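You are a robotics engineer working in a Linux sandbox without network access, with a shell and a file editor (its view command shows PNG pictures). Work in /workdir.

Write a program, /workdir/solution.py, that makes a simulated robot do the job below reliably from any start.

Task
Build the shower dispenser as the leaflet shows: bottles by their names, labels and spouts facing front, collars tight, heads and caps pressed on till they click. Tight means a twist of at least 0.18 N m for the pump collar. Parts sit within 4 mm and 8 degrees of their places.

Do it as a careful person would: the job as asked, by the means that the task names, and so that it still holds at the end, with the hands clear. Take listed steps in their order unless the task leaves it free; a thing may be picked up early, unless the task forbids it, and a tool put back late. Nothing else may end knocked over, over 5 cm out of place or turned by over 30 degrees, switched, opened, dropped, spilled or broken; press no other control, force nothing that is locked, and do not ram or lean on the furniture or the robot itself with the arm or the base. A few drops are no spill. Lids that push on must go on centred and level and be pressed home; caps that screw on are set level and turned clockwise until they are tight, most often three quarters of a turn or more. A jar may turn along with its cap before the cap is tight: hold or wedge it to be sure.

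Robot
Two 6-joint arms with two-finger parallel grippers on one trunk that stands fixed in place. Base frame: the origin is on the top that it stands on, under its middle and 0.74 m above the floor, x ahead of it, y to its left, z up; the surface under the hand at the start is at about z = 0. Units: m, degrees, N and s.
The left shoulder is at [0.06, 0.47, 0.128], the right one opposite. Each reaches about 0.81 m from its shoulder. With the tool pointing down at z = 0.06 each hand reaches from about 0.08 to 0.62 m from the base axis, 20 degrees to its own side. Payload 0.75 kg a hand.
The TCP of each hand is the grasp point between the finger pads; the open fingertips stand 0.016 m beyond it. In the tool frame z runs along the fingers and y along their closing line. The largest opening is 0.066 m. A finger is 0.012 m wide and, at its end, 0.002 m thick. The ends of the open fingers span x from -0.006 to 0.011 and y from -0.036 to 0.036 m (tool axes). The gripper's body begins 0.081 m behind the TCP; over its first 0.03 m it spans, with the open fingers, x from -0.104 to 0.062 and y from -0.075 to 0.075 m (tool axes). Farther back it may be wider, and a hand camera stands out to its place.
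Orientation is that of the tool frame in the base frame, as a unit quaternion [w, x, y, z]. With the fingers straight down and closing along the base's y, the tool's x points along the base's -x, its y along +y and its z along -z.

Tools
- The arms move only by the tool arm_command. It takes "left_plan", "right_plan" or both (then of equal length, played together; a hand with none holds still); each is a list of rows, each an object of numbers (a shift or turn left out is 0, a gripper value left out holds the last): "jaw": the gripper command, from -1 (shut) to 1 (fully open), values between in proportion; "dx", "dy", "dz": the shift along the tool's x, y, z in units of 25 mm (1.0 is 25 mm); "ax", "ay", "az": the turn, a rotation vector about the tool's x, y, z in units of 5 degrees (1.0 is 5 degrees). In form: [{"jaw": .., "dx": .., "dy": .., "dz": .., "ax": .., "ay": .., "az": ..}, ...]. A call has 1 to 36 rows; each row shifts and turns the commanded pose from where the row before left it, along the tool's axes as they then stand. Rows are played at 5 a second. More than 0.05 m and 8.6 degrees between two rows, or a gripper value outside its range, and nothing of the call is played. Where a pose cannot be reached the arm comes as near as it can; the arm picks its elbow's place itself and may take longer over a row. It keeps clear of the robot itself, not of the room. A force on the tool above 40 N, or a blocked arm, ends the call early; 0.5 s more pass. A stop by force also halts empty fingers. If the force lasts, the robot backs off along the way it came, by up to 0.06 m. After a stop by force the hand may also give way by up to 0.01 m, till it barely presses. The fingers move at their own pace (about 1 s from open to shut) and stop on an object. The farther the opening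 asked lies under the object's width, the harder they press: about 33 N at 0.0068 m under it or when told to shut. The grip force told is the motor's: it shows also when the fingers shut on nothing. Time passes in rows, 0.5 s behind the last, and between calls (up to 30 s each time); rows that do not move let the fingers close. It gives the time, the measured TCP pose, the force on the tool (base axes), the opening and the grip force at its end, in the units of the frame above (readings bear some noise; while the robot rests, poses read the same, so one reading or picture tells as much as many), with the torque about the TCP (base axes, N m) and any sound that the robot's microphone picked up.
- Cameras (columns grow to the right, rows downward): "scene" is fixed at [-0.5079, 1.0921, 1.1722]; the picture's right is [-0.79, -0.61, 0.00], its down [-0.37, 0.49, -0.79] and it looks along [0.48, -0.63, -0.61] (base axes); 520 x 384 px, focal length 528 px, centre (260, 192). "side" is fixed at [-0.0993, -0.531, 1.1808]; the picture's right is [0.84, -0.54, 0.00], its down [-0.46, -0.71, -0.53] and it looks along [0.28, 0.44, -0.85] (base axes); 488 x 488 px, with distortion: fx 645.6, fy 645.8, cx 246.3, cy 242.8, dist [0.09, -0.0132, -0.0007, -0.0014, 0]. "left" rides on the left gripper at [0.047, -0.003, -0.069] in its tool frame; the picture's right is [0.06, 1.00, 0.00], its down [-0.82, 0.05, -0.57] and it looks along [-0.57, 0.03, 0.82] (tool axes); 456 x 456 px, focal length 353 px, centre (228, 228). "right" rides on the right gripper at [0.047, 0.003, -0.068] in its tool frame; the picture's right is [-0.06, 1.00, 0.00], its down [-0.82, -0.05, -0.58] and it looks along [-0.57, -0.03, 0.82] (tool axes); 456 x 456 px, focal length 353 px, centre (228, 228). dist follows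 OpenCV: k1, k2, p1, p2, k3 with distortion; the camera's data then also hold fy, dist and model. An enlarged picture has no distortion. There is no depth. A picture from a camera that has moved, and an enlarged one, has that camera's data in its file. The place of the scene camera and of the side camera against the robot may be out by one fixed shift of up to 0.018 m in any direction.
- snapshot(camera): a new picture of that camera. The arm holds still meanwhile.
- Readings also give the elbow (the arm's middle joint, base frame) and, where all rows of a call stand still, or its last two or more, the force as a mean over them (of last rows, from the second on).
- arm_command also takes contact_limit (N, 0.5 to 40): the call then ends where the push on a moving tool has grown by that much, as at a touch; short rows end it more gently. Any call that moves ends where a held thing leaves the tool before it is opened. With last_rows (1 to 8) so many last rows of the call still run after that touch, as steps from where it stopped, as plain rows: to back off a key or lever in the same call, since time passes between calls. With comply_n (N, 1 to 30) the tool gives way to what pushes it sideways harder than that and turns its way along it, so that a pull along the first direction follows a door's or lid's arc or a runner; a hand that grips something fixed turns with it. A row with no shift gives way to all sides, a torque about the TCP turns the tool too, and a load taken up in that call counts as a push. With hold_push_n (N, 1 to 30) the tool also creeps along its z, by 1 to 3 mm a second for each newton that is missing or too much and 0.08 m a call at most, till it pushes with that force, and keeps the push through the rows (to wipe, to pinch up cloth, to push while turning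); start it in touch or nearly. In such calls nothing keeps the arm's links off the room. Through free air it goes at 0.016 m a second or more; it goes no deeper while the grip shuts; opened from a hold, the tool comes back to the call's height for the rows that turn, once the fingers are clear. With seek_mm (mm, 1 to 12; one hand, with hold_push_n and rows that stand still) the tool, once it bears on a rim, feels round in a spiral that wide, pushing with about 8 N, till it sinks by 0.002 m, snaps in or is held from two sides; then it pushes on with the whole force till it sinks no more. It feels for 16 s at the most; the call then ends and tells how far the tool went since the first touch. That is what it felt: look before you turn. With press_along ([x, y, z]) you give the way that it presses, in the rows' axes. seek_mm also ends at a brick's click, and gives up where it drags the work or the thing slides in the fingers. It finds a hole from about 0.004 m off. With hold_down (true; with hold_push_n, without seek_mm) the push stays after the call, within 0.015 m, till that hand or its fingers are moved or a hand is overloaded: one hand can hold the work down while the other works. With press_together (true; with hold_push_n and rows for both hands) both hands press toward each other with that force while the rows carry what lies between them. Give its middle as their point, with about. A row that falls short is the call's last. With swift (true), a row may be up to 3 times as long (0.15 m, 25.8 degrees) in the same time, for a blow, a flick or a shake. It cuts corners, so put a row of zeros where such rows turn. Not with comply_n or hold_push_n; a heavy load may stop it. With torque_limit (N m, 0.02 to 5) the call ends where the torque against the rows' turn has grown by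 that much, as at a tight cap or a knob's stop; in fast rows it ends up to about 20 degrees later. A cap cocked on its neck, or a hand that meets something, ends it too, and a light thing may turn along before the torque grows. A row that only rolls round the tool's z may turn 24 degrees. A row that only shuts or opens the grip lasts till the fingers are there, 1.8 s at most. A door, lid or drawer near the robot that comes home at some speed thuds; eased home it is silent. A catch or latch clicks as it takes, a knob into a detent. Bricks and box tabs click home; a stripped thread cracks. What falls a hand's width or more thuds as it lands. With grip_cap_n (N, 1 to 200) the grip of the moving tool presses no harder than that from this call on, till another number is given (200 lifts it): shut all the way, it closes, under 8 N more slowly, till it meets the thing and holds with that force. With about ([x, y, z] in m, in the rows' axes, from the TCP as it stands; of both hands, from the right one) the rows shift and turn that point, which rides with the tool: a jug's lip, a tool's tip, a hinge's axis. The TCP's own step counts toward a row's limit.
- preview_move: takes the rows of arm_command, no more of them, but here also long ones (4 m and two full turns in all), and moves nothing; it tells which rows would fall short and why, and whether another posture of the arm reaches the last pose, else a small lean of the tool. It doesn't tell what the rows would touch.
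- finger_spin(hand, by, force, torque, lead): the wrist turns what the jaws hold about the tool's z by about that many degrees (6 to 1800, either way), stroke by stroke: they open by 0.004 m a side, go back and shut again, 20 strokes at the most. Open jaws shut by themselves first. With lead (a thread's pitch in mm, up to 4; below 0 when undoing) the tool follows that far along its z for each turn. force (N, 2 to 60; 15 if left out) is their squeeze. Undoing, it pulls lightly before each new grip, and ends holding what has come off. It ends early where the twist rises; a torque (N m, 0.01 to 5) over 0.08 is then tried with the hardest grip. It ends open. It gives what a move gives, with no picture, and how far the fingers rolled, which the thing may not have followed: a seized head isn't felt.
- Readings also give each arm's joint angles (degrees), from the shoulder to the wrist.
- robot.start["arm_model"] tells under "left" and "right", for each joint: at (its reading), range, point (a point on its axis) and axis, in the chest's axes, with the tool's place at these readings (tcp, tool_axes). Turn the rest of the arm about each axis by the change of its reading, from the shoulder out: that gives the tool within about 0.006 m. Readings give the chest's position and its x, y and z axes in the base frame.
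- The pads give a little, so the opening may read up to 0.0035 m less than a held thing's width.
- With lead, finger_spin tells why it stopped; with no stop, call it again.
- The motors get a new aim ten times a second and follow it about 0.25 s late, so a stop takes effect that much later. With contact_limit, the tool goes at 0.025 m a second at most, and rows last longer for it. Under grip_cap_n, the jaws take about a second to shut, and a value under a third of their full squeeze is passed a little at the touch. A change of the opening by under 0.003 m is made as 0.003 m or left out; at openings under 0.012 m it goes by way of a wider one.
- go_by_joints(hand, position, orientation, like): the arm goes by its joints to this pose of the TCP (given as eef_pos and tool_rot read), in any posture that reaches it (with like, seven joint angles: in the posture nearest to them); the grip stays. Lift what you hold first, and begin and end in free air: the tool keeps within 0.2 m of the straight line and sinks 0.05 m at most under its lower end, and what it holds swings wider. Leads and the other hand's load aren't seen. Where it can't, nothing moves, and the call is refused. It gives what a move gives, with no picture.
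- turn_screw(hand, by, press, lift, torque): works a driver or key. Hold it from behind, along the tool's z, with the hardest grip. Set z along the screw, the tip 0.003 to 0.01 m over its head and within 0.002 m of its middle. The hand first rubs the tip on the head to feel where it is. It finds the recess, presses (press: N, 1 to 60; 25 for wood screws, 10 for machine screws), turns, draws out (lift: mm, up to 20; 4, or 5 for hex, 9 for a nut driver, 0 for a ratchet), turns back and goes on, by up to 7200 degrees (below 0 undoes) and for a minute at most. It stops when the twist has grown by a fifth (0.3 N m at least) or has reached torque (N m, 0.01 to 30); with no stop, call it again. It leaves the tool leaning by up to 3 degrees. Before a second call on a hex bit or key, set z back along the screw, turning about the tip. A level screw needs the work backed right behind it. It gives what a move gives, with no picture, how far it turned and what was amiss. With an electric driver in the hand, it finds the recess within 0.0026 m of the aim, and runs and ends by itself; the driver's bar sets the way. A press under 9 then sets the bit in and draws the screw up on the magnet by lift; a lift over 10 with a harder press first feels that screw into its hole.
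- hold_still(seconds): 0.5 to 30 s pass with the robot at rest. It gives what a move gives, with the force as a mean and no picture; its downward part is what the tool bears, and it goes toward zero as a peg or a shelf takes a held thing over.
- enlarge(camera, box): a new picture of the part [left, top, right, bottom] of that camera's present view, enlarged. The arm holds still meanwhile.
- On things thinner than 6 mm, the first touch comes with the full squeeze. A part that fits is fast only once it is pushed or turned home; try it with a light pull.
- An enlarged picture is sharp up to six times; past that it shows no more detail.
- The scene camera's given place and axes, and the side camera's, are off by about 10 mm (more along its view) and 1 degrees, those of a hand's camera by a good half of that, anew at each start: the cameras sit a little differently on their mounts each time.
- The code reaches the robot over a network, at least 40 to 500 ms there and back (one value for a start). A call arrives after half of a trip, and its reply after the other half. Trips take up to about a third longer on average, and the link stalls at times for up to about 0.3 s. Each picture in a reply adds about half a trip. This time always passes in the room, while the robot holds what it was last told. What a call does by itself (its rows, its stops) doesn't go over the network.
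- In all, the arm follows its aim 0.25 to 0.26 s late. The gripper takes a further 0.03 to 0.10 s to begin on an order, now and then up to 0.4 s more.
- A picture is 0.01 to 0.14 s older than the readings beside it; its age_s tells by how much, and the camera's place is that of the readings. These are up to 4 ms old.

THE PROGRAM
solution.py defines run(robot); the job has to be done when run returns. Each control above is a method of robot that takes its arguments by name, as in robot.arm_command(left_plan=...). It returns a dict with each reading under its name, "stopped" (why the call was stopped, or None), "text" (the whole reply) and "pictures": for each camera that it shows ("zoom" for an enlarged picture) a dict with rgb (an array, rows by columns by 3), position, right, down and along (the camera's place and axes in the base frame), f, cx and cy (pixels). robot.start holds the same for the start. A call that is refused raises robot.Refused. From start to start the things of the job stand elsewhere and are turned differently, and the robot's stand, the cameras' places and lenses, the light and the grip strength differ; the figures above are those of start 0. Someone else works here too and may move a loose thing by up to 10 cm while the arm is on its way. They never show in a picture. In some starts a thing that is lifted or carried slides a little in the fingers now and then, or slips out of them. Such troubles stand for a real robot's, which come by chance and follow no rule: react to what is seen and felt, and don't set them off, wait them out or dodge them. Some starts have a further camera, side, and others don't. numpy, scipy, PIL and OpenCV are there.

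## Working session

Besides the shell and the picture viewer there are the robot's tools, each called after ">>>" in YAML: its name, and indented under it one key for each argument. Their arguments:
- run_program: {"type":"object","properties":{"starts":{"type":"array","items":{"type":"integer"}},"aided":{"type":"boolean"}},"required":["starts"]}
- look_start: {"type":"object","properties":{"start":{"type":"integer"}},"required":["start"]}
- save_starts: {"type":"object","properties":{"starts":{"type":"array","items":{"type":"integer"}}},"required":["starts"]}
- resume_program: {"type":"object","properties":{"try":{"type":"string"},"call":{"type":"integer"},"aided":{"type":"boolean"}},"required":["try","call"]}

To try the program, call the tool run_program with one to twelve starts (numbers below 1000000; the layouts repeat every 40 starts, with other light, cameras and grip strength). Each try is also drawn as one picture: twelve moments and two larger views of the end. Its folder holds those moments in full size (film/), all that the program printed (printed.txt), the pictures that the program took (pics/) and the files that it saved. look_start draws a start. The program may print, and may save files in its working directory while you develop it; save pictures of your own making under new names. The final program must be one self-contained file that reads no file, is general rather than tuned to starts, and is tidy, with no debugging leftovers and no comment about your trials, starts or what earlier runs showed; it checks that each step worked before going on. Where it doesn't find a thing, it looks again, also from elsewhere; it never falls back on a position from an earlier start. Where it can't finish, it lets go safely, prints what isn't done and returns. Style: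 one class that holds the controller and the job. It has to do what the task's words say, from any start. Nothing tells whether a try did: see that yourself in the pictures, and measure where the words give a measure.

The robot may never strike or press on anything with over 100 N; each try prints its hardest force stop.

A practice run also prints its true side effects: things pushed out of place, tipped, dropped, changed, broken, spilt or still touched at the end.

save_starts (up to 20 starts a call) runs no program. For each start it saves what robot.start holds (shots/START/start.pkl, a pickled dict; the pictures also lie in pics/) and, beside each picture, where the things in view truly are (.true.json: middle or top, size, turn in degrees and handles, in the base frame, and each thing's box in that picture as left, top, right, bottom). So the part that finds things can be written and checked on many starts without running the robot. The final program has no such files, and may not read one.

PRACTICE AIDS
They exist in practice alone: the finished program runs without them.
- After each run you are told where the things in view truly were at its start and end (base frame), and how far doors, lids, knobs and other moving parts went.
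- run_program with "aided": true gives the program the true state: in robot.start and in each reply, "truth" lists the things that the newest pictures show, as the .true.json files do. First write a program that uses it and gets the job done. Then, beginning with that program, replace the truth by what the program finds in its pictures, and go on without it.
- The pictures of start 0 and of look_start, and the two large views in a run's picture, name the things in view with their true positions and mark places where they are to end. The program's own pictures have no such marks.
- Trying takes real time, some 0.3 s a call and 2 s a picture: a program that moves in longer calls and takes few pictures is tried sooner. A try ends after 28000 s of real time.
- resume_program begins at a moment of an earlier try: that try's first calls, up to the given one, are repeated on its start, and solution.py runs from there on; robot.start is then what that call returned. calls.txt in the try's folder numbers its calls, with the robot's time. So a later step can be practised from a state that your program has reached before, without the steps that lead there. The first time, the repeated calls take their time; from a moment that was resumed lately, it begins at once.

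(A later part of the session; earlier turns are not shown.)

>>> run_program:
  starts: [68,70,71,72,73,114,115,116,117,118]

```text
start 68: the program ran to its end; ended at 2035 s after 1194 calls; force stops 0; side effects: none; picture: runs/049_start68/film.png
truly, at the start (base frame, m): lock bar middle [0.079, 0.216, 0.004], turned 74.0 degrees; drip grid middle [0.357, 0.242, 0.007], turned 163.0 degrees; shampoo dispenser bottle middle [0.331, 0.349, 0.056], turned -90.0 degrees; soap pump middle [0.442, -0.063, 0.074], turned -85.0 degrees; conditioner dispenser bottle middle [0.51, 0.338, 0.056], turned -65.0 degrees; soap pump middle [0.446, -0.113, 0.074], turned -85.0 degrees; shower gel dispenser bottle middle [0.478, 0.085, 0.056], turned -93.0 degrees; soap pump middle [0.45, -0.163, 0.074], turned -85.0 degrees; pump collar middle [0.328, -0.144, 0.008], turned -85.0 degrees; pump head middle [0.161, -0.042, 0.009], turned -103.0 degrees; pump collar middle [0.363, -0.245, 0.008], turned -98.0 degrees; pump head middle [0.143, -0.174, 0.009], turned -66.0 degrees; pump collar middle [0.28, -0.293, 0.008], turned -83.0 degrees; pump head middle [0.279, -0.191, 0.009], turned -95.0 degrees; lock cap middle [0.195, 0.158, 0.008], turned -101.0 degrees; lock cap middle [0.173, 0.033, 0.008], turned -122.0 degrees
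truly, at the end (base frame, m): lock bar middle [0.301, 0.05, 0.115], turned 90.0 degrees; drip grid middle [0.244, 0.049, 0.029], turned 90.0 degrees; shampoo dispenser bottle middle [0.3, 0.122, 0.078], turned -92.0 degrees; soap pump middle [0.301, 0.122, 0.1], turned -84.0 degrees; conditioner dispenser bottle middle [0.3, 0.05, 0.078], turned -92.0 degrees; soap pump middle [0.3, 0.05, 0.1], turned -65.0 degrees; shower gel dispenser bottle middle [0.3, -0.022, 0.078], turned -92.0 degrees; soap pump middle [0.299, -0.022, 0.1], turned -82.0 degrees; pump collar middle [0.3, 0.122, 0.131], turned -106.0 degrees; pump head middle [0.286, 0.122, 0.162], turned -90.0 degrees; pump collar middle [0.3, 0.05, 0.131], turned -49.0 degrees; pump head middle [0.285, -0.022, 0.162], turned -90.0 degrees; pump collar middle [0.3, -0.022, 0.131], turned -92.0 degrees; pump head middle [0.285, 0.05, 0.162], turned -91.0 degrees; lock cap middle [0.3, 0.163, 0.127], turned 9.0 degrees; lock cap middle [0.3, -0.063, 0.127], turned 147.0 degrees
The dispenser is built.

start 70: the program ran to its end; ended at 2212 s after 1319 calls; force stops 0; side effects: none; picture: runs/049_start70/film.png
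truly, at the start (base frame, m): lock bar middle [0.369, 0.433, 0.004], turned 177.0 degrees; drip grid middle [0.079, 0.174, 0.007], turned -77.0 degrees; shampoo dispenser bottle middle [0.313, 0.341, 0.056], turned 69.0 degrees; soap pump middle [0.487, -0.121, 0.074], turned -91.0 degrees; conditioner dispenser bottle middle [0.364, 0.532, 0.056], turned -149.0 degrees; soap pump middle [0.486, -0.171, 0.074], turned -91.0 degrees; shower gel dispenser bottle middle [0.399, 0.116, 0.056], turned -52.0 degrees; pump collar middle [0.381, -0.155, 0.008], turned -128.0 degrees; pump head middle [0.14, -0.097, 0.009], turned -85.0 degrees; pump collar middle [0.354, -0.215, 0.008], turned -62.0 degrees; pump head middle [0.273, -0.205, 0.009], turned -80.0 degrees; pump collar middle [0.284, -0.305, 0.008], turned -98.0 degrees; pump head middle [0.132, -0.304, 0.009], turned -109.0 degrees; lock cap middle [0.161, 0.059, 0.008], turned -108.0 degrees; lock cap middle [0.184, 0.12, 0.008], turned -105.0 degrees; dispenser base middle [0.28, 0.05, 0.065], turned -90.0 degrees
truly, at the end (base frame, m): lock bar middle [0.299, 0.05, 0.115], turned 90.0 degrees; drip grid middle [0.244, 0.051, 0.029], turned -90.0 degrees; shampoo dispenser bottle middle [0.301, 0.121, 0.078], turned -90.0 degrees; soap pump middle [0.301, 0.121, 0.1], turned 49.0 degrees; conditioner dispenser bottle middle [0.3, 0.05, 0.078], turned -91.0 degrees; soap pump middle [0.3, 0.05, 0.1], turned -64.0 degrees; shower gel dispenser bottle middle [0.3, -0.023, 0.078], turned -89.0 degrees; soap pump middle [0.3, -0.022, 0.1], turned -62.0 degrees; pump collar middle [0.301, 0.121, 0.131], turned -126.0 degrees; pump head middle [0.286, 0.121, 0.162], turned -90.0 degrees; pump collar middle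 [0.3, 0.05, 0.131], turned -143.0 degrees; pump head middle [0.286, 0.051, 0.162], turned -91.0 degrees; pump collar middle [0.3, -0.023, 0.131], turned -62.0 degrees; pump head middle [0.286, -0.023, 0.162], turned -90.0 degrees; lock cap middle [0.3, -0.063, 0.127], turned -136.0 degrees; lock cap middle [0.3, 0.163, 0.127], turned -89.0 degrees
truly, parts that move: glass cleaner trigger turns from 0 (shut) to 20 (open) degrees: -0 at the start, -0 to -0 on the way, -0 at the end
Trying again: the lock bar could not be taken
Trying again: the fingers did not close on the middle of the lock bar
The dispenser is built.

start 71: the program ran to its end; ended at 2278 s after 1217 calls; force stops 0; side effects: none; picture: runs/049_start71/film.png
truly, at the start (base frame, m): lock bar middle [0.479, 0.336, 0.004], turned 97.0 degrees; drip grid middle [0.044, 0.195, 0.007], turned 174.0 degrees; shampoo dispenser bottle middle [0.361, 0.296, 0.056], turned -94.0 degrees; soap pump middle [0.452, -0.24, 0.074], turned -113.0 degrees; conditioner dispenser bottle middle [0.28, 0.324, 0.056], turned -79.0 degrees; soap pump middle [0.432, -0.286, 0.074], turned -113.0 degrees; shower gel dispenser bottle middle [0.452, 0.103, 0.056], turned -69.0 degrees; soap pump middle [0.413, -0.332, 0.074], turned -113.0 degrees; pump collar middle [0.374, -0.088, 0.008], turned -105.0 degrees; pump head middle [0.255, -0.157, 0.009], turned 174.0 degrees; pump collar middle [0.425, -0.154, 0.008], turned -54.0 degrees; pump head middle [0.154, -0.164, 0.009], turned -81.0 degrees; pump collar middle [0.311, -0.259, 0.008], turned -82.0 degrees; pump head middle [0.101, -0.249, 0.009], turned -86.0 degrees; lock cap middle [0.18, 0.057, 0.008], turned 83.0 degrees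; lock cap middle [0.157, -0.073, 0.008], turned 36.0 degrees
truly, at the end (base frame, m): lock bar middle [0.3, 0.05, 0.115], turned -90.0 degrees; drip grid middle [0.244, 0.05, 0.029], turned -90.0 degrees; shampoo dispenser bottle middle [0.3, 0.122, 0.078], turned -93.0 degrees; soap pump middle [0.301, 0.122, 0.1], turned -152.0 degrees; conditioner dispenser bottle middle [0.3, 0.05, 0.078], turned -92.0 degrees; soap pump middle [0.3, 0.05, 0.1], turned -77.0 degrees; shower gel dispenser bottle middle [0.3, -0.022, 0.078], turned -93.0 degrees; soap pump middle [0.3, -0.022, 0.1], turned -90.0 degrees; pump collar middle [0.3, 0.122, 0.131], turned 171.0 degrees; pump head middle [0.286, 0.122, 0.162], turned -90.0 degrees; pump collar middle [0.3, 0.05, 0.131], turned 87.0 degrees; pump head middle [0.285, 0.05, 0.162], turned -90.0 degrees; pump collar middle [0.3, -0.022, 0.131], turned -46.0 degrees; pump head middle [0.285, -0.022, 0.162], turned -90.0 degrees; lock cap middle [0.3, 0.163, 0.127], turned 158.0 degrees; lock cap middle [0.3, -0.063, 0.127], turned -52.0 degrees
The dispenser is built.

start 72: the program ran to its end; ended at 2095 s after 1229 calls; force stops 0; side effects: none; picture: runs/049_start72/film.png
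truly, at the start (base frame, m): lock bar middle [0.243, 0.359, 0.004], turned -107.0 degrees; drip grid middle [-0.016, 0.242, 0.007], turned 102.0 degrees; shampoo dispenser bottle middle [0.393, 0.275, 0.056], turned -49.0 degrees; soap pump middle [0.407, -0.145, 0.074], turned -112.0 degrees; conditioner dispenser bottle middle [0.365, 0.408, 0.056], turned -120.0 degrees; soap pump middle [0.388, -0.192, 0.074], turned -112.0 degrees; shower gel dispenser bottle middle [0.343, 0.031, 0.056], turned -85.0 degrees; soap pump middle [0.37, -0.238, 0.074], turned -112.0 degrees; pump collar middle [0.268, -0.177, 0.008], turned -94.0 degrees; pump head middle [0.054, -0.079, 0.009], turned -119.0 degrees; pump collar middle [0.268, -0.26, 0.008], turned -92.0 degrees; pump head middle [0.149, -0.219, 0.009], turned 50.0 degrees; pump collar middle [0.293, -0.367, 0.008], turned -98.0 degrees; pump head middle [0.14, -0.282, 0.009], turned -53.0 degrees; lock cap middle [0.127, 0.038, 0.008], turned -59.0 degrees; lock cap middle [0.111, -0.042, 0.008], turned -92.0 degrees
truly, at the end (base frame, m): lock bar middle [0.25, 0.001, 0.115], turned -90.0 degrees; drip grid middle [0.195, 0.0, 0.029], turned 90.0 degrees; shampoo dispenser bottle middle [0.25, 0.072, 0.078], turned -91.0 degrees; soap pump middle [0.25, 0.072, 0.1], turned -75.0 degrees; conditioner dispenser bottle middle [0.25, -0.001, 0.078], turned -89.0 degrees; soap pump middle [0.251, -0.001, 0.1], turned -65.0 degrees; shower gel dispenser bottle middle [0.25, -0.072, 0.078], turned -91.0 degrees; soap pump middle [0.251, -0.073, 0.1], turned 9.0 degrees; pump collar middle [0.25, 0.072, 0.131], turned -85.0 degrees; pump head middle [0.235, 0.072, 0.162], turned -90.0 degrees; pump collar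 middle [0.25, -0.001, 0.131], turned -51.0 degrees; pump head middle [0.236, -0.001, 0.162], turned -90.0 degrees; pump collar middle [0.25, -0.072, 0.131], turned -130.0 degrees; pump head middle [0.236, -0.073, 0.162], turned -90.0 degrees; lock cap middle [0.25, 0.113, 0.127], turned 46.0 degrees; lock cap middle [0.25, -0.113, 0.127], turned -96.0 degrees
The dispenser is built.

start 73: the program ran to its end; ended at 2226 s after 1335 calls; force stops 0; side effects: none; picture: runs/049_start73/film.png
truly, at the start (base frame, m): lock bar middle [0.229, 0.4, 0.004], turned -138.0 degrees; drip grid middle [0.034, 0.128, 0.007], turned -141.0 degrees; shampoo dispenser bottle middle [0.423, 0.4, 0.056], turned 127.0 degrees; soap pump middle [0.47, -0.174, 0.074], turned -83.0 degrees; conditioner dispenser bottle middle [0.404, 0.499, 0.056], turned 140.0 degrees; soap pump middle [0.476, -0.223, 0.074], turned -83.0 degrees; shower gel dispenser bottle middle [0.407, 0.208, 0.056], turned -108.0 degrees; soap pump middle [0.483, -0.273, 0.074], turned -83.0 degrees; pump collar middle [0.381, -0.068, 0.008], turned -71.0 degrees; pump head middle [0.098, -0.068, 0.009], turned -69.0 degrees; pump collar middle [0.347, -0.13, 0.008], turned -91.0 degrees; pump head middle [0.197, -0.164, 0.009], turned -65.0 degrees; pump collar middle [0.342, -0.194, 0.008], turned 107.0 degrees; pump head middle [0.256, -0.241, 0.009], turned -103.0 degrees; lock cap middle [0.164, 0.107, 0.008], turned -81.0 degrees; lock cap middle [0.124, 0.026, 0.008], turned -83.0 degrees
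truly, at the end (base frame, m): lock bar middle [0.299, 0.054, 0.115], turned 91.0 degrees; drip grid middle [0.243, 0.054, 0.029], turned 91.0 degrees; shampoo dispenser bottle middle [0.299, 0.127, 0.078], turned -89.0 degrees; soap pump middle [0.298, 0.126, 0.1], turned 2.0 degrees; conditioner dispenser bottle middle [0.299, 0.055, 0.078], turned -91.0 degrees; soap pump middle [0.299, 0.055, 0.1], turned -65.0 degrees; shower gel dispenser bottle middle [0.3, -0.018, 0.078], turned -92.0 degrees; soap pump middle [0.3, -0.018, 0.1], turned -47.0 degrees; pump collar middle [0.299, 0.127, 0.131], turned 118.0 degrees; pump head middle [0.284, 0.126, 0.162], turned -89.0 degrees; pump collar middle [0.299, 0.055, 0.131], turned -96.0 degrees; pump head middle [0.284, 0.055, 0.162], turned -89.0 degrees; pump collar middle [0.3, -0.018, 0.131], turned 147.0 degrees; pump head middle [0.285, -0.018, 0.162], turned -89.0 degrees; lock cap middle [0.298, 0.167, 0.127], turned 26.0 degrees; lock cap middle [0.3, -0.059, 0.127], turned 39.0 degrees
Trying again: the fingers did not close on the middle of the drip grid
Trying again: the lock bar could not be taken
The dispenser is built.

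start 114: the program ran to its end; ended at 2384 s after 1194 calls; force stops 0; side effects: none; picture: runs/049_start114/film.png
truly, at the start (base frame, m): lock bar middle [0.305, 0.34, 0.004], turned -90.0 degrees; drip grid middle [0.124, 0.207, 0.007], turned -47.0 degrees; shampoo dispenser bottle middle [0.388, 0.359, 0.056], turned 47.0 degrees; soap pump middle [0.423, -0.241, 0.074], turned -90.0 degrees; conditioner dispenser bottle middle [0.302, 0.517, 0.056], turned 139.0 degrees; soap pump middle [0.423, -0.291, 0.074], turned -90.0 degrees; shower gel dispenser bottle middle [0.4, 0.208, 0.056], turned -69.0 degrees; soap pump middle [0.423, -0.341, 0.074], turned -90.0 degrees; pump collar middle [0.314, -0.119, 0.008], turned -67.0 degrees; pump head middle [0.148, -0.019, 0.009], turned -86.0 degrees; pump collar middle [0.304, -0.2, 0.008], turned -140.0 degrees; pump head middle [0.179, -0.166, 0.009], turned 36.0 degrees; pump collar middle [0.319, -0.298, 0.008], turned -63.0 degrees; pump head middle [0.178, -0.238, 0.009], turned -106.0 degrees; lock cap middle [0.164, 0.093, 0.008], turned -98.0 degrees; lock cap middle [0.171, 0.03, 0.008], turned -102.0 degrees
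truly, at the end (base frame, m): lock bar middle [0.299, 0.051, 0.115], turned 90.0 degrees; drip grid middle [0.243, 0.05, 0.029], turned -90.0 degrees; shampoo dispenser bottle middle [0.3, 0.122, 0.078], turned -91.0 degrees; soap pump middle [0.3, 0.121, 0.1], turned -158.0 degrees; conditioner dispenser bottle middle [0.301, 0.05, 0.078], turned -90.0 degrees; soap pump middle [0.3, 0.051, 0.1], turned -63.0 degrees; shower gel dispenser bottle middle [0.3, -0.022, 0.078], turned -92.0 degrees; soap pump middle [0.3, -0.022, 0.1], turned -61.0 degrees; pump collar middle [0.3, 0.122, 0.131], turned -146.0 degrees; pump head middle [0.285, 0.121, 0.162], turned -90.0 degrees; pump collar middle [0.301, 0.05, 0.131], turned 8.0 degrees; pump head middle [0.285, 0.051, 0.162], turned -90.0 degrees; pump collar middle [0.3, -0.022, 0.131], turned -26.0 degrees; pump head middle [0.285, -0.022, 0.162], turned -90.0 degrees; lock cap middle [0.3, 0.163, 0.127], turned -37.0 degrees; lock cap middle [0.3, -0.063, 0.127], turned -64.0 degrees
The dispenser is built.

start 115: the program ran to its end; ended at 2654 s after 1288 calls; force stops 0; side effects: none; picture: runs/049_start115/film.png
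truly, at the start (base frame, m): lock bar middle [0.301, 0.346, 0.004], turned -90.0 degrees; drip grid middle [0.046, 0.235, 0.007], turned -18.0 degrees; shampoo dispenser bottle middle [0.429, 0.334, 0.056], turned -140.0 degrees; soap pump middle [0.433, -0.22, 0.074], turned -94.0 degrees; conditioner dispenser bottle middle [0.403, 0.478, 0.056], turned -76.0 degrees; soap pump middle [0.429, -0.27, 0.074], turned -94.0 degrees; shower gel dispenser bottle middle [0.463, 0.104, 0.056], turned -59.0 degrees; soap pump middle [0.426, -0.32, 0.074], turned -94.0 degrees; pump collar middle [0.321, -0.159, 0.008], turned -115.0 degrees; pump head middle [0.249, -0.162, 0.009], turned -97.0 degrees; pump collar middle [0.295, -0.224, 0.008], turned -70.0 degrees; pump head middle [0.099, -0.11, 0.009], turned -108.0 degrees; pump collar middle [0.325, -0.318, 0.008], turned -88.0 degrees; pump head middle [0.179, -0.294, 0.009], turned 88.0 degrees; lock cap middle [0.166, 0.055, 0.008], turned -71.0 degrees; lock cap middle [0.152, -0.042, 0.008], turned -99.0 degrees
truly, at the end (base frame, m): lock bar middle [0.3, 0.05, 0.115], turned 90.0 degrees; drip grid middle [0.244, 0.05, 0.029], turned -90.0 degrees; shampoo dispenser bottle middle [0.301, 0.121, 0.078], turned -90.0 degrees; soap pump middle [0.3, 0.122, 0.1], turned -135.0 degrees; conditioner dispenser bottle middle [0.3, 0.049, 0.078], turned -91.0 degrees; soap pump middle [0.301, 0.049, 0.1], turned -63.0 degrees; shower gel dispenser bottle middle [0.3, -0.022, 0.078], turned -91.0 degrees; soap pump middle [0.301, -0.022, 0.1], turned -64.0 degrees; pump collar middle [0.301, 0.121, 0.131], turned -63.0 degrees; pump head middle [0.285, 0.122, 0.162], turned -90.0 degrees; pump collar middle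 [0.3, 0.049, 0.131], turned -157.0 degrees; pump head middle [0.286, 0.049, 0.162], turned -90.0 degrees; pump collar middle [0.3, -0.022, 0.131], turned 40.0 degrees; pump head middle [0.286, -0.022, 0.162], turned -90.0 degrees; lock cap middle [0.3, 0.163, 0.127], turned -11.0 degrees; lock cap middle [0.3, -0.063, 0.127], turned 179.0 degrees
The dispenser is built.

start 116: the program ran to its end; ended at 1992 s after 1183 calls; force stops 0; side effects: none; picture: runs/049_start116/film.png
truly, at the start (base frame, m): lock bar middle [0.222, 0.396, 0.004], turned 95.0 degrees; drip grid middle [0.069, 0.15, 0.007], turned -74.0 degrees; shampoo dispenser bottle middle [0.39, 0.287, 0.056], turned -84.0 degrees; soap pump middle [0.408, -0.109, 0.074], turned -115.0 degrees; conditioner dispenser bottle middle [0.356, 0.45, 0.056], turned -18.0 degrees; soap pump middle [0.387, -0.155, 0.074], turned -115.0 degrees; shower gel dispenser bottle middle [0.363, 0.093, 0.056], turned 5.0 degrees; soap pump middle [0.366, -0.2, 0.074], turned -115.0 degrees; pump collar middle [0.237, -0.112, 0.008], turned 9.0 degrees; pump head middle [0.157, -0.158, 0.009], turned -89.0 degrees; pump collar middle [0.24, -0.214, 0.008], turned -75.0 degrees; pump head middle [0.06, -0.206, 0.009], turned -67.0 degrees; pump collar middle [0.265, -0.283, 0.008], turned 143.0 degrees; pump head middle [0.161, -0.327, 0.009], turned -92.0 degrees; lock cap middle [0.138, 0.102, 0.008], turned -105.0 degrees; lock cap middle [0.12, -0.021, 0.008], turned 98.0 degrees
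truly, at the end (base frame, m): lock bar middle [0.25, 0.049, 0.115], turned 89.0 degrees; drip grid middle [0.194, 0.049, 0.029], turned -90.0 degrees; shampoo dispenser bottle middle [0.25, 0.123, 0.078], turned -90.0 degrees; soap pump middle [0.25, 0.123, 0.1], turned -63.0 degrees; conditioner dispenser bottle middle [0.25, 0.05, 0.078], turned -92.0 degrees; soap pump middle [0.25, 0.05, 0.1], turned -93.0 degrees; shower gel dispenser bottle middle [0.25, -0.022, 0.078], turned -89.0 degrees; soap pump middle [0.25, -0.022, 0.1], turned -90.0 degrees; pump collar middle [0.25, 0.123, 0.131], turned -72.0 degrees; pump head middle [0.235, 0.123, 0.162], turned -90.0 degrees; pump collar middle [0.25, 0.05, 0.131], turned -68.0 degrees; pump head middle [0.235, 0.05, 0.162], turned -90.0 degrees; pump collar middle [0.25, -0.022, 0.131], turned 152.0 degrees; pump head middle [0.235, -0.021, 0.162], turned -93.0 degrees; lock cap middle [0.25, 0.163, 0.127], turned -28.0 degrees; lock cap middle [0.25, -0.063, 0.127], turned -156.0 degrees
The dispenser is built.

start 117: the program ran to its end; ended at 2541 s after 1286 calls; force stops 0; side effects: none; picture: runs/049_start117/film.png
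truly, at the start (base frame, m): lock bar middle [0.312, 0.23, 0.004], turned -89.0 degrees; drip grid middle [0.147, 0.211, 0.007], turned -40.0 degrees; shampoo dispenser bottle middle [0.488, 0.22, 0.056], turned -97.0 degrees; soap pump middle [0.474, -0.185, 0.074], turned -102.0 degrees; conditioner dispenser bottle middle [0.479, 0.3, 0.056], turned 153.0 degrees; soap pump middle [0.464, -0.234, 0.074], turned -102.0 degrees; shower gel dispenser bottle middle [0.402, 0.099, 0.056], turned -81.0 degrees; soap pump middle [0.454, -0.283, 0.074], turned -102.0 degrees; pump collar middle [0.186, -0.242, 0.008], turned -84.0 degrees; pump head middle [0.111, -0.156, 0.009], turned 40.0 degrees; pump collar middle [0.345, -0.262, 0.008], turned -73.0 degrees; pump head middle [0.264, -0.288, 0.009], turned -62.0 degrees; pump collar middle [0.421, -0.374, 0.008], turned -55.0 degrees; pump head middle [0.331, -0.356, 0.009], turned -90.0 degrees; lock cap middle [0.096, 0.007, 0.008], turned -41.0 degrees; lock cap middle [0.163, -0.148, 0.008], turned -115.0 degrees
truly, at the end (base frame, m): lock bar middle [0.299, -0.051, 0.115], turned -90.0 degrees; drip grid middle [0.245, -0.051, 0.029], turned -90.0 degrees; shampoo dispenser bottle middle [0.3, 0.022, 0.078], turned -92.0 degrees; conditioner dispenser bottle middle [0.3, -0.051, 0.078], turned -91.0 degrees; shower gel dispenser bottle middle [0.301, -0.122, 0.078], turned -90.0 degrees; soap pump middle [0.301, -0.121, 0.1], turned -72.0 degrees; pump collar middle [0.3, -0.051, 0.131], turned -150.0 degrees; pump head middle [0.285, 0.022, 0.162], turned -90.0 degrees; pump collar middle [0.3, 0.022, 0.131], turned -50.0 degrees; pump head middle [0.285, -0.051, 0.162], turned -90.0 degrees; pump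 collar middle [0.301, -0.122, 0.131], turned 6.0 degrees; pump head middle [0.286, -0.121, 0.162], turned -90.0 degrees; lock cap middle [0.3, 0.063, 0.127], turned -102.0 degrees; lock cap middle [0.3, -0.163, 0.127], turned -113.0 degrees; pump stand middle [0.464, -0.235, 0.054], turned -102.0 degrees; glass cleaner trigger middle [0.635, 0.553, 0.225], turned to -0.0 degrees (shut 0.0, open 20.0)
truly, parts that move: glass cleaner trigger turns from 0 (shut) to 20 (open) degrees: -0 at the start, -0 to -0 on the way, -0 at the end
Trying again: the base is not to be seen
The dispenser is built.

start 118: the program ran to its end; ended at 2134 s after 1236 calls; force stops 0; side effects: none; picture: runs/049_start118/film.png
truly, at the start (base frame, m): lock bar middle [0.216, 0.236, 0.004], turned -16.0 degrees; drip grid middle [0.509, 0.248, 0.007], turned 88.0 degrees; shampoo dispenser bottle middle [0.445, 0.211, 0.056], turned -75.0 degrees; soap pump middle [0.438, -0.305, 0.074], turned -92.0 degrees; conditioner dispenser bottle middle [0.383, 0.377, 0.056], turned 165.0 degrees; soap pump middle [0.437, -0.355, 0.074], turned -92.0 degrees; shower gel dispenser bottle middle [0.42, 0.023, 0.056], turned -74.0 degrees; soap pump middle [0.435, -0.405, 0.074], turned -92.0 degrees; pump collar middle [0.388, -0.183, 0.008], turned 52.0 degrees; pump head middle [0.186, -0.216, 0.009], turned -73.0 degrees; pump collar middle [0.292, -0.34, 0.008], turned 87.0 degrees; pump head middle [0.339, -0.265, 0.009], turned -69.0 degrees; pump collar middle [0.354, -0.33, 0.008], turned -58.0 degrees; pump head middle [0.2, -0.373, 0.009], turned -58.0 degrees; lock cap middle [0.137, 0.051, 0.008], turned 46.0 degrees; lock cap middle [0.169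, 0.007, 0.008], turned 43.0 degrees
truly, at the end (base frame, m): lock bar middle [0.299, -0.05, 0.115], turned -90.0 degrees; drip grid middle [0.245, -0.05, 0.029], turned 90.0 degrees; shampoo dispenser bottle middle [0.3, 0.021, 0.078], turned -91.0 degrees; soap pump middle [0.299, 0.021, 0.1], turned -51.0 degrees; conditioner dispenser bottle middle [0.301, -0.049, 0.078], turned -90.0 degrees; soap pump middle [0.3, -0.05, 0.1], turned -37.0 degrees; shower gel dispenser bottle middle [0.3, -0.122, 0.078], turned -92.0 degrees; soap pump middle [0.3, -0.122, 0.1], turned -35.0 degrees; pump collar middle [0.3, 0.021, 0.131], turned 72.0 degrees; pump head middle [0.285, 0.021, 0.162], turned -90.0 degrees; pump collar middle [0.3, -0.122, 0.131], turned 45.0 degrees; pump head middle [0.285, -0.049, 0.162], turned -91.0 degrees; pump collar middle [0.301, -0.049, 0.131], turned -2.0 degrees; pump head middle [0.285, -0.122, 0.162], turned -90.0 degrees; lock cap middle [0.3, 0.063, 0.127], turned -152.0 degrees; pump stand middle [0.437, -0.355, 0.054], turned -92.0 degrees
The dispenser is built.
```

```bash
cd /workdir && cp solution.py solution_049.py && ls runs/049_start118 runs/049_start118/film && ls runs/049_start118/pics | wc -l && cat dev/pv.py
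```

```text
runs/049_start118:
calls.txt
film
film.png
pics
printed.txt
solution.py

runs/049_start118/film:
00_0s.png
01_73s.png
02_130s.png
03_223s.png
04_345s.png
05_527s.png
06_724s.png
07_992s.png
08_1225s.png
09_1512s.png
10_1766s.png
11_2134s.png
372
"""pv.py RUN_S cols n ... : raw pictures by number"""
from rig import *
ims=[]
for n in sys.argv[3:]:
    im=cv2.resize(cv2.imread(glob.glob(rundir(sys.argv[1])+'/pics/%03d_*.png'%int(n))[0]),(420,420)); cv2.putText(im,n,(4,14),0,.5,(0,0,255),1); ims.append(im)
sheet(ims,int(sys.argv[2]))
```

View /workdir/runs/049_start118/film.png

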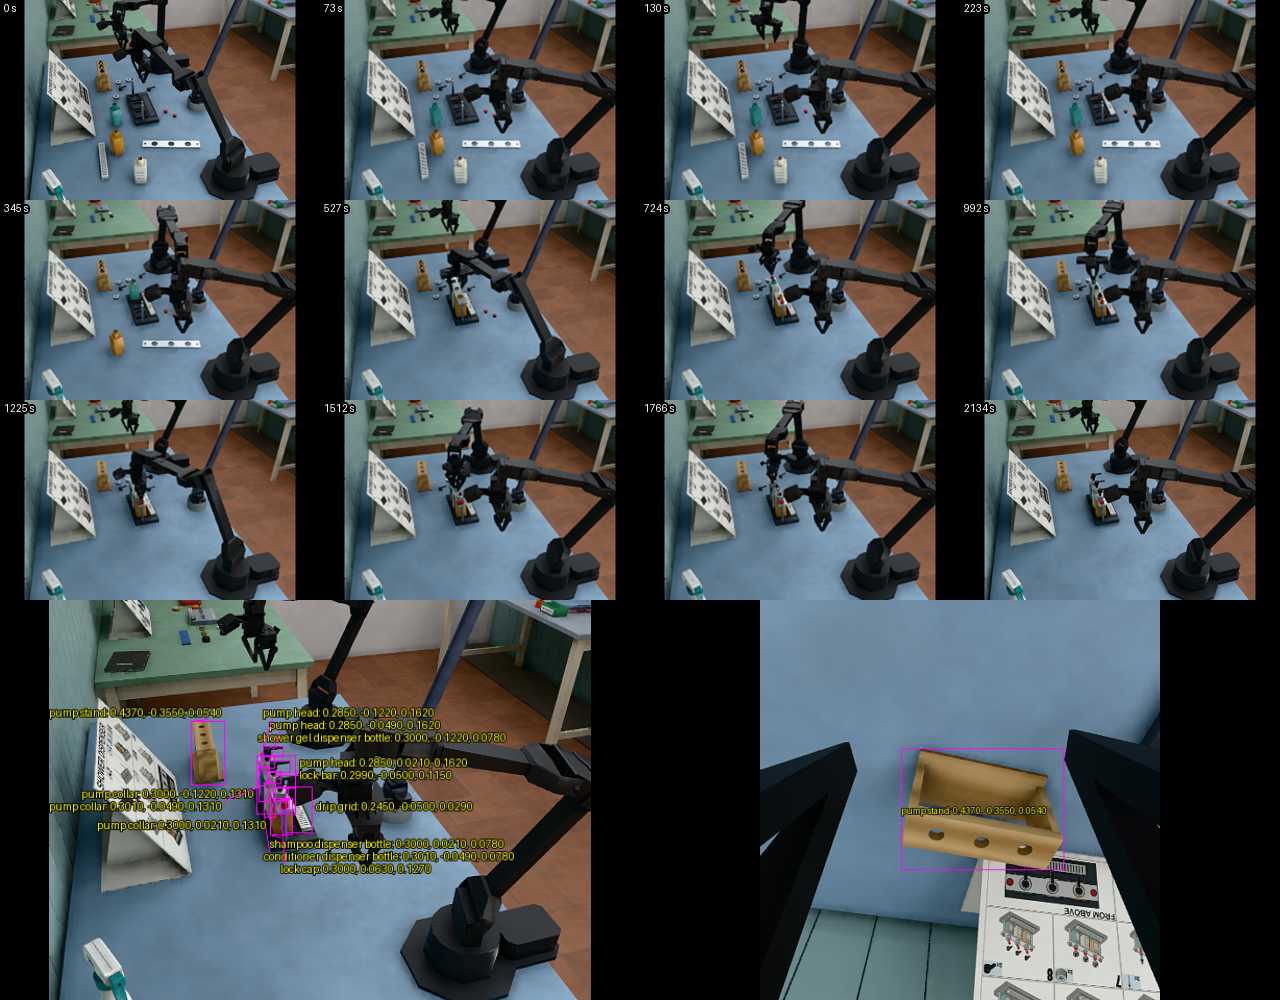

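```bash
cd /workdir/dev && python3 - <<'E'
import glob,cv2,numpy as np
ims=[]
for s in (118,117):
    f=sorted(glob.glob(f'/workdir/runs/049_start{s}/pics/*.png'))
    for n in (-1,-2,-12,-13):
        im=cv2.resize(cv2.imread(f[n]),(400,400)); cv2.putText(im,f'{s} '+f[n].split('/')[-1],(4,14),0,.5,(0,0,255),1); ims.append(im)
cv2.imwrite('/workdir/view/a.png',np.vstack([np.hstack(ims[:4]),np.hstack(ims[4:])]))
E
grep -c -i -E "snap|click" ../runs/049_start*/calls.txt | tr '\n' ' '; sed -n 1,6p ../runs/049_start118/calls.txt | cut -c1-200; ls ../runs/049_start118/pics | head -6
```

```text
../runs/049_start114/calls.txt:176 ../runs/049_start115/calls.txt:181 ../runs/049_start116/calls.txt:173 ../runs/049_start117/calls.txt:189 ../runs/049_start118/calls.txt:182 ../runs/049_start68/calls.txt:179 ../runs/049_start70/calls.txt:200 ../runs/049_start71/calls.txt:182 ../runs/049_start72/calls.txt:177 ../runs/049_start73/calls.txt:206 1 0.2 s preview_move
2 4.4 s arm_command
3 5.2 s go_by_joints
4 5.5 s preview_move
5 7.7 s arm_command
6 8.5 s go_by_joints
000_left.json
000_left.png
000_right.json
000_right.png
000_scene.json
000_scene.png
```

View /workdir/view/a.png

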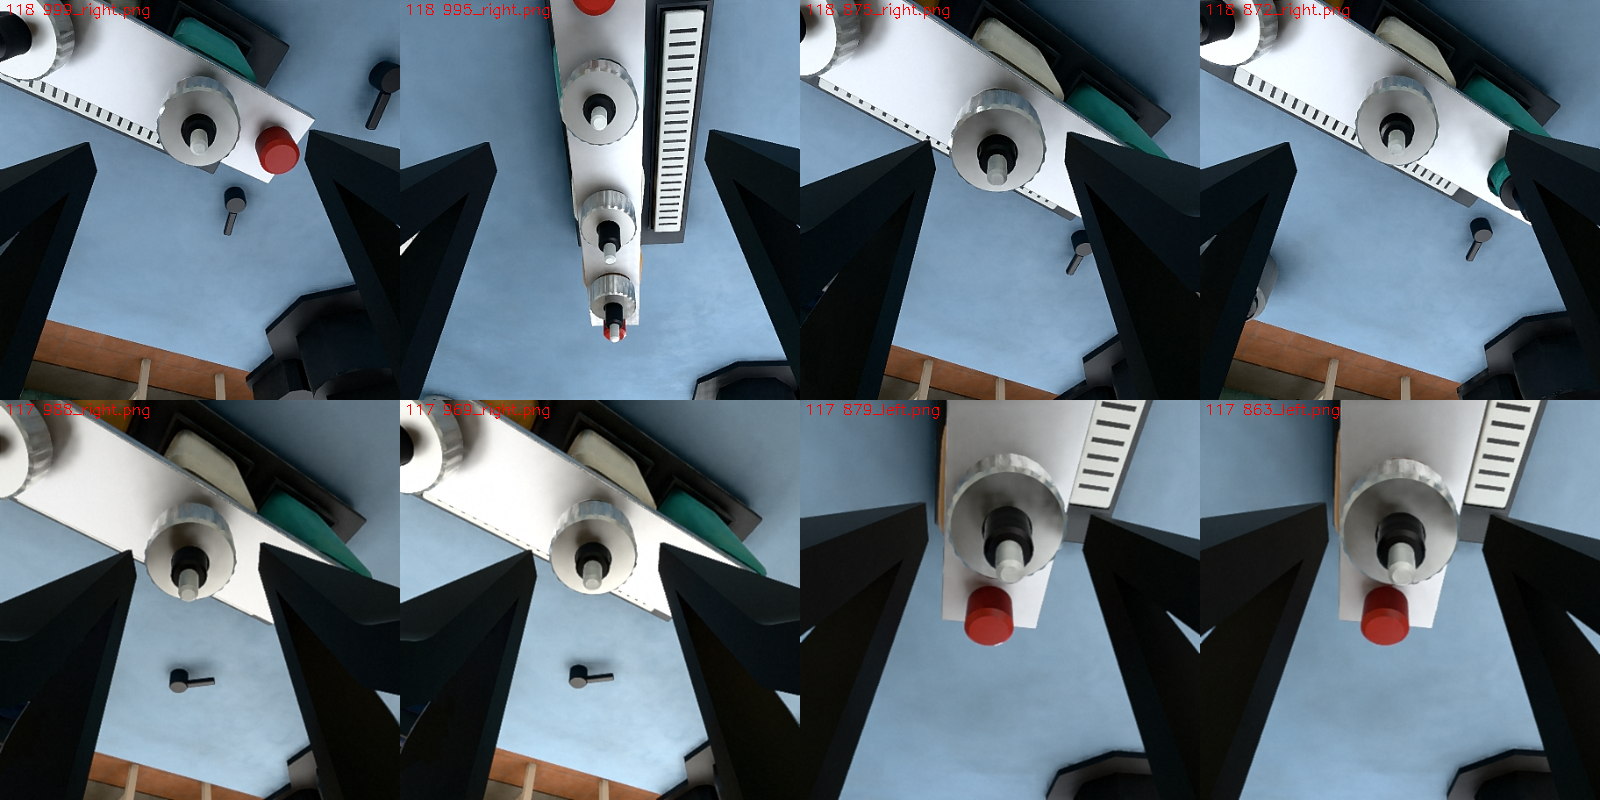

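```bash
cd /workdir && cat src/32_search.py
```

```text
# --------------------------------------------------------------- searching

TABLE = np.array([[-0.15, -0.58], [0.66, 0.7]])
CELL = 0.0025
CERTAIN = 0.72


def filled(mask, growth=1):
    """A mask without holes; a patch is made convex if it grows less than so many times by that."""
    mask = cv2.morphologyEx(mask.astype(np.uint8), cv2.MORPH_OPEN, np.ones((2, 2), np.uint8))
    for patch in cv2.findContours(mask, cv2.RETR_EXTERNAL, cv2.CHAIN_APPROX_SIMPLE)[0]:
        hull = cv2.convexHull(patch)
        cv2.fillPoly(mask, [hull if cv2.contourArea(hull) < growth * cv2.contourArea(patch) else patch], 1)
    return mask


def colour_mask(view, colour):
    if view.colours is None:
        red, green, blue = tints(view)
        grey = (red - blue > 0.18) & (red - blue < 0.8)
        view.colours = {
            "pale": filled(grey & (green > -0.35)),
            "amber": filled((green - blue > 0.45) & (red - green > 0.25) & (red > -0.7), 2),
            "teal": filled(red - green < -0.4, 2),
            "red": (red - green > 0.55) & (green - blue < 0.8 * (red - green)),
            "black": (green < -0.6) & (abs(red - green) < 0.6) & (green - blue < 0.45) | grey & (green < -0.35)}
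    return np.float32(view.colours[colour] * view.free)


def evidence(views, colour, points):
    """For each point of a map, the share of the views in which it has a colour."""
    coloured, seen = 0, 0.1
    for view in views:
        local = apply(np.float32(inverse(view.pose)), points)
        where, weight = pixels(view, local), 0.1 / (local**2).sum(-1)
        coloured += weight * sample(colour_mask(view, colour), where)
        seen += weight * sample(np.float32(view.free), where)
    return coloured / seen


def stencil(form, points):
    """Weights for points that set what lies inside a shape against what lies around it."""
    gap = distance(form, points)
    inside, around = gap < 0.0005, (gap > 0.002) & (gap < 0.012)
    return inside / max(inside.sum(), 1) - around / around.sum()


def spot(views, kind, stance, region):
    """Poses in a region at which a thing would match the colours seen, the likeliest first."""
    xs, ys = (np.arange(low, high, CELL) for low, high in region.T)
    corners = apply(stance, list(itertools.product(*kind.form.bounds.T)))
    top, radius = corners[:, 2].max(), norm(corners[:, :2], axis=1).max() + 0.012
    span = CELL * np.arange(-int(radius / CELL), int(radius / CELL) + 1)
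    turns = [turn(2, yaw) @ stance for yaw in np.arange(*kind.yaws, math.degrees(0.008 / radius))]
    levels = [0.8 * top] if top < 0.03 else [0.005, 0.7 * top] if top < 0.2 else [0.002]
    scores = np.zeros((len(turns), len(xs), len(ys)), np.float32)
    for z in levels:
        above = evidence(views, kind.colour, plane(xs, ys, z))
        for score, pose in zip(scores, turns):
            points = apply(inverse(pose), plane(span, span, z)).reshape(-1, 3)
            pattern = (stencil(kind.form, points) + stencil(kind.coloured, points)) / 2
            score += cv2.filter2D(above, -1, pattern.reshape(len(span), -1) / len(levels),
                                  borderType=cv2.BORDER_CONSTANT)
    best = scores.max(0)
    return [at(xs[i], ys[j]) @ turns[scores[:, i, j].argmax()]
            for i, j in peaks(best, 11)[:40] if best[i, j] > 0.15]


def filling(form, step=0.004):
    """Points spread through a shape's solids."""
    step = max(step, np.prod(np.ptp(form.bounds, axis=0)) ** (1 / 3) / 10)
    points = np.array(list(itertools.product(*[np.arange(low + step / 2, high, step)
                                               for low, high in form.bounds.T])))
    return points[distance(form, points) < 0]


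def best_views(views, form, pose, others, count):
    """The views that show most of a shape, and largest."""
    def worth(view):
        shown = len(visible_edges(view, form, pose, others).points)
        return shown**2 / norm(view.pose[:3, 3] - pose[:3, 3])
    return sorted(views, key=worth, reverse=True)[:count]


def contrast(view, kind, pose, others):
    """By how much a thing's colour is commoner within its silhouette than around it."""
    corners = apply(inverse(view.pose) @ pose, list(itertools.product(*kind.form.bounds.T)))
    depth, where = corners[:, 2].mean(), pixels(view, corners)
    rim = 0.008 * view.f / max(depth, 0.02)
    window = np.clip([where.min(0) - rim, where.max(0) + rim], 0, view.free.shape[::-1])
    where = np.dstack(np.meshgrid(*np.linspace(*window, 50).T))
    rays = np.c_[((where - view.centre) / view.f).reshape(-1, 2), np.ones(2500)]

    def hits(form, place, length, margin):
        into = inverse(place) @ view.pose
        return hidden(form, into[:3, 3], apply(into, rays * length), margin)

    free = sample(view.free, where, cv2.INTER_NEAREST).ravel() > 0
    whole = hits(kind.coloured, pose, 2, -0.0005)
    inside, around = whole & free, hits(kind.form, pose, 2, 0.007) & ~hits(kind.form, pose, 2, 0.002) & free
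    for form, place in others:
        inside &= ~hits(form, place, 0.9 * depth, 0)
        around &= ~hits(form, place, 2, 0.002)
    coloured = sample(colour_mask(view, kind.colour), where).ravel()
    return (coloured @ inside / max(inside.sum(), 0.3 * whole.sum(), 1)
            - (coloured @ around + 2) / (around.sum() + 8))


def overhang(view, kind, pose, others):
    """How far the colour of a long, flat part lies along its length from where a pose has it."""
    (_, low, _), (half, high, top) = kind.form.bounds
    if high - low < 0.1 or top > 0.03:
        return 0.0
    shifts, ys = np.arange(-0.11, 0.11, 0.002), np.arange(low - 0.11, high + 0.11, 0.002)
    eye, points = view.pose[:3, 3], apply(pose, plane([-0.8 * half, 0.8 * half], ys, top).reshape(-1, 3))
    where = pixels(view, apply(inverse(view.pose), points))[None]
    votes = ((2 * sample(colour_mask(view, kind.colour), where) - 1) * sample(view.free, where))[0]
    for form, place in others:
        votes *= ~hidden(form, apply(inverse(place), eye), apply(inverse(place), 2 * points - eye), 0.003)
    votes = votes.reshape(2, -1).mean(0)
    return max(shifts, key=lambda shift: votes[(ys > low + shift) & (ys < high + shift)].sum() - 50 * abs(shift))


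def examine(view, kind, pose, others, slack=0.003):
    """Fit a thing that lies near a pose, and tell from edges and colour how sure it is."""
    swing = min(slack / abs(kind.form.bounds[:, :2]).max(), 0.15) * (kind.period > 90)
    spread = (slack, slack, 0.0012, 0.3, 0.3, math.degrees(swing))
    found = refit(view, kind.form, pose, spread, others)
    if abs(shift := overhang(view, kind, found.pose, others)) > 0.005:
        found = refit(view, kind.form, found.pose @ at(y=shift), (0.001, 0.001, *spread[2:]), others)
    found.cover = contrast(view, kind, found.pose, others) if kind.colour else found.quality + 0.25
    found.sure = max(found.cover, 0) * min(found.quality + 0.4, 1)
    return found


def departure(kind, pose, other):
    """How far a part has shifted, at the height where it is gripped, and tilted between two poses."""
    gripped = (0, 0, kind.tip)
    return norm(apply(pose, gripped) - apply(other, gripped)), tilt(inverse(pose) @ other)


def in_fingers(view, kind, tool, in_hand, others=()):
    """Fit a held part, which may have slid down between the pads or swung about them; a head may
    also have rolled. Of poses that fit about equally well, the one that has moved least is taken."""
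    def swung(angles, drops=(0,)):
        return [at(z=-drop) @ tool @ at(*PADS) @ turn(1, angle) @ at(*-PADS) @ in_hand
                for angle in angles for drop in drops]

    def fitted(start, swing):
        spread = (0.001, 0.0007, 0.001, 0.3, swing, 1)
        return best_fit(view, kind.form, [], start, spread, others, inverse(start) @ tool @ at(*PADS))

    def merit(found):
        shift, swing = departure(kind, tool @ in_hand, found.pose)
        return found.quality - (found is not unmoved) * min(0.12 + 5 * shift + 0.003 * swing, 0.2)

    best = unmoved = fitted(tool @ in_hand, 0.7)
    drops = np.arange(0, min(kind.form.bounds[1, 2] - kind.tip, 0.03), 0.012)
    rolled = [tool @ in_hand @ turn(2, yaw) for yaw in range(-30, 31, 3) if kind is PUMP_HEAD]
    for poses in (rolled + swung(range(-24, 25, 4), drops), swung(range(-96, 97, 6), drops)):
        starts = slide(view, kind.form, poses, tool[:3, [0, 2]].T, 0.009, others)[:6]
        best = max([best] + [fitted(start, 3) for start in starts + swung((-12, -5, 5, 12))], key=merit)
        if best.quality > 0.55:
            break
    return best


def plainly_at(found, pose):
    return found.quality > 0.58 and apart(found.pose, pose) < 0.003


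def perched(views, kind, pose, others):
    """Fit a small part that is on its seat, or has stuck there at any height and tilt."""
    def fitted(start):
        return fit(views, kind.form, start, (0.004,) * 3 + (8,) * 3, (10, 7, 5, 4, 3, 3), others)

    upright = max((fitted(pose @ turn(2, yaw)) for yaw in range(-kind.play, kind.play + 1, 5)),
                  key=lambda found: found.quality)
    middle = at(z=kind.form.bounds[1, 2] / 2)
    poses = [at(z=rise) @ pose @ middle @ turn(2, toward) @ turn(1, lean) @ turn(2, -toward) @ inverse(middle)
             for rise in np.arange(-0.008, kind.entry - kind.rest, 0.006)
             for lean in range(12, 61, 12) for toward in range(0, 360, 30)]
    askew = [fitted(start) for view in views if upright.quality < 0.75
             for start in slide(view, kind.form, poses, np.eye(3)[:2], 0.012, others)[:10]]
    return max([upright] + askew, key=lambda found: found.quality + 0.05 * (found is upright))


def room_around(form, pose, others):
    points = apply(pose, filling(form))
    return clearances(others, [np.c_[points, np.zeros(len(points))]])[0]


def surest(views, kind, pose, others):
    """The best match near a pose. It is only as sure as a second view that shows the place makes it."""
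    matches = []
    for view in best_views(views, kind.form, pose, others, 4):
        if len(matches) < 2 or matches[0].sure > 0.35 and matches[1].sure < CERTAIN:
            matches.append(examine(view, kind, pose, others))
            matches.sort(key=lambda match: -match.sure)
    best, *rest = matches
    best.sure = next((match.sure for match in rest if match.count > 0.5 * best.count), 0.85 * best.sure)
    return best


def find(views, kind, others, count=1, region=TABLE, least=0.55):
    """The poses of up to so many things of a kind, where no other known thing stands."""
    found = []
    for stance in kind.stances:
        places = (pose for pose in spot(views, kind, stance, region)
                  if room_around(kind.form, pose, others) > -0.002)
        for pose in itertools.islice(places, count + 11):
            if sum(match.sure > CERTAIN for match in found) < count:
                found.append(surest(views, kind, pose, others))
    poses = []
    for match in sorted(found, key=lambda match: -match.sure):
        if match.sure > least and room_around(kind.form, match.pose, [(kind.form, p) for p in poses]) > 0:
            poses.append(match.pose)
    return poses[:count]


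def lettering(view, pose, others):
    """How strongly a bottle's front shows the three lines of a label, and how well the view sees it."""
    heights = np.linspace(0.024, 0.067, 30)
    patch = apply(pose, plane(heights, np.linspace(-0.008, 0.008, 9), -0.0232)[..., ::-1])
    eye, where = view.pose[:3, 3], pixels(view, apply(inverse(view.pose), patch))
    sight = eye - patch.mean((0, 1))
    facing = -pose[:3, 0] @ sight / norm(sight)
    if facing < 0.17 or not sample(view.free, where, cv2.INTER_NEAREST).all() or any(
            hidden(form, apply(inverse(place), eye), apply(inverse(place), patch.reshape(-1, 3)), 0.004).any()
            for form, place in others):
        return 0.0, 0.0
    profile = np.log(sample(view.rgb, where).mean((1, 2)) + 5)
    profile -= np.polyval(np.polyfit(heights, profile, 3), heights)
    return 2 * abs(np.mean(profile * np.exp(2j * np.pi * heights / 0.0148))), facing / norm(sight) ** 2


def label_marks(views, pose, others):
    """For each side of a bottle, 1 or more if it bears the label, near -1 if blank and 0 if unseen."""
    marks = []
    for side in SIDES:
        strength, worth = np.transpose([lettering(view, pose @ side, others) for view in views])
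        weights = worth.clip(0, 6) ** 2 * ((worth > 2) | (worth > 1.2) & (strength > 0.024))
        marks.append(np.average(strength, weights=weights) / 0.016 - 1 if weights.any() else 0)
    return np.array(marks)
```

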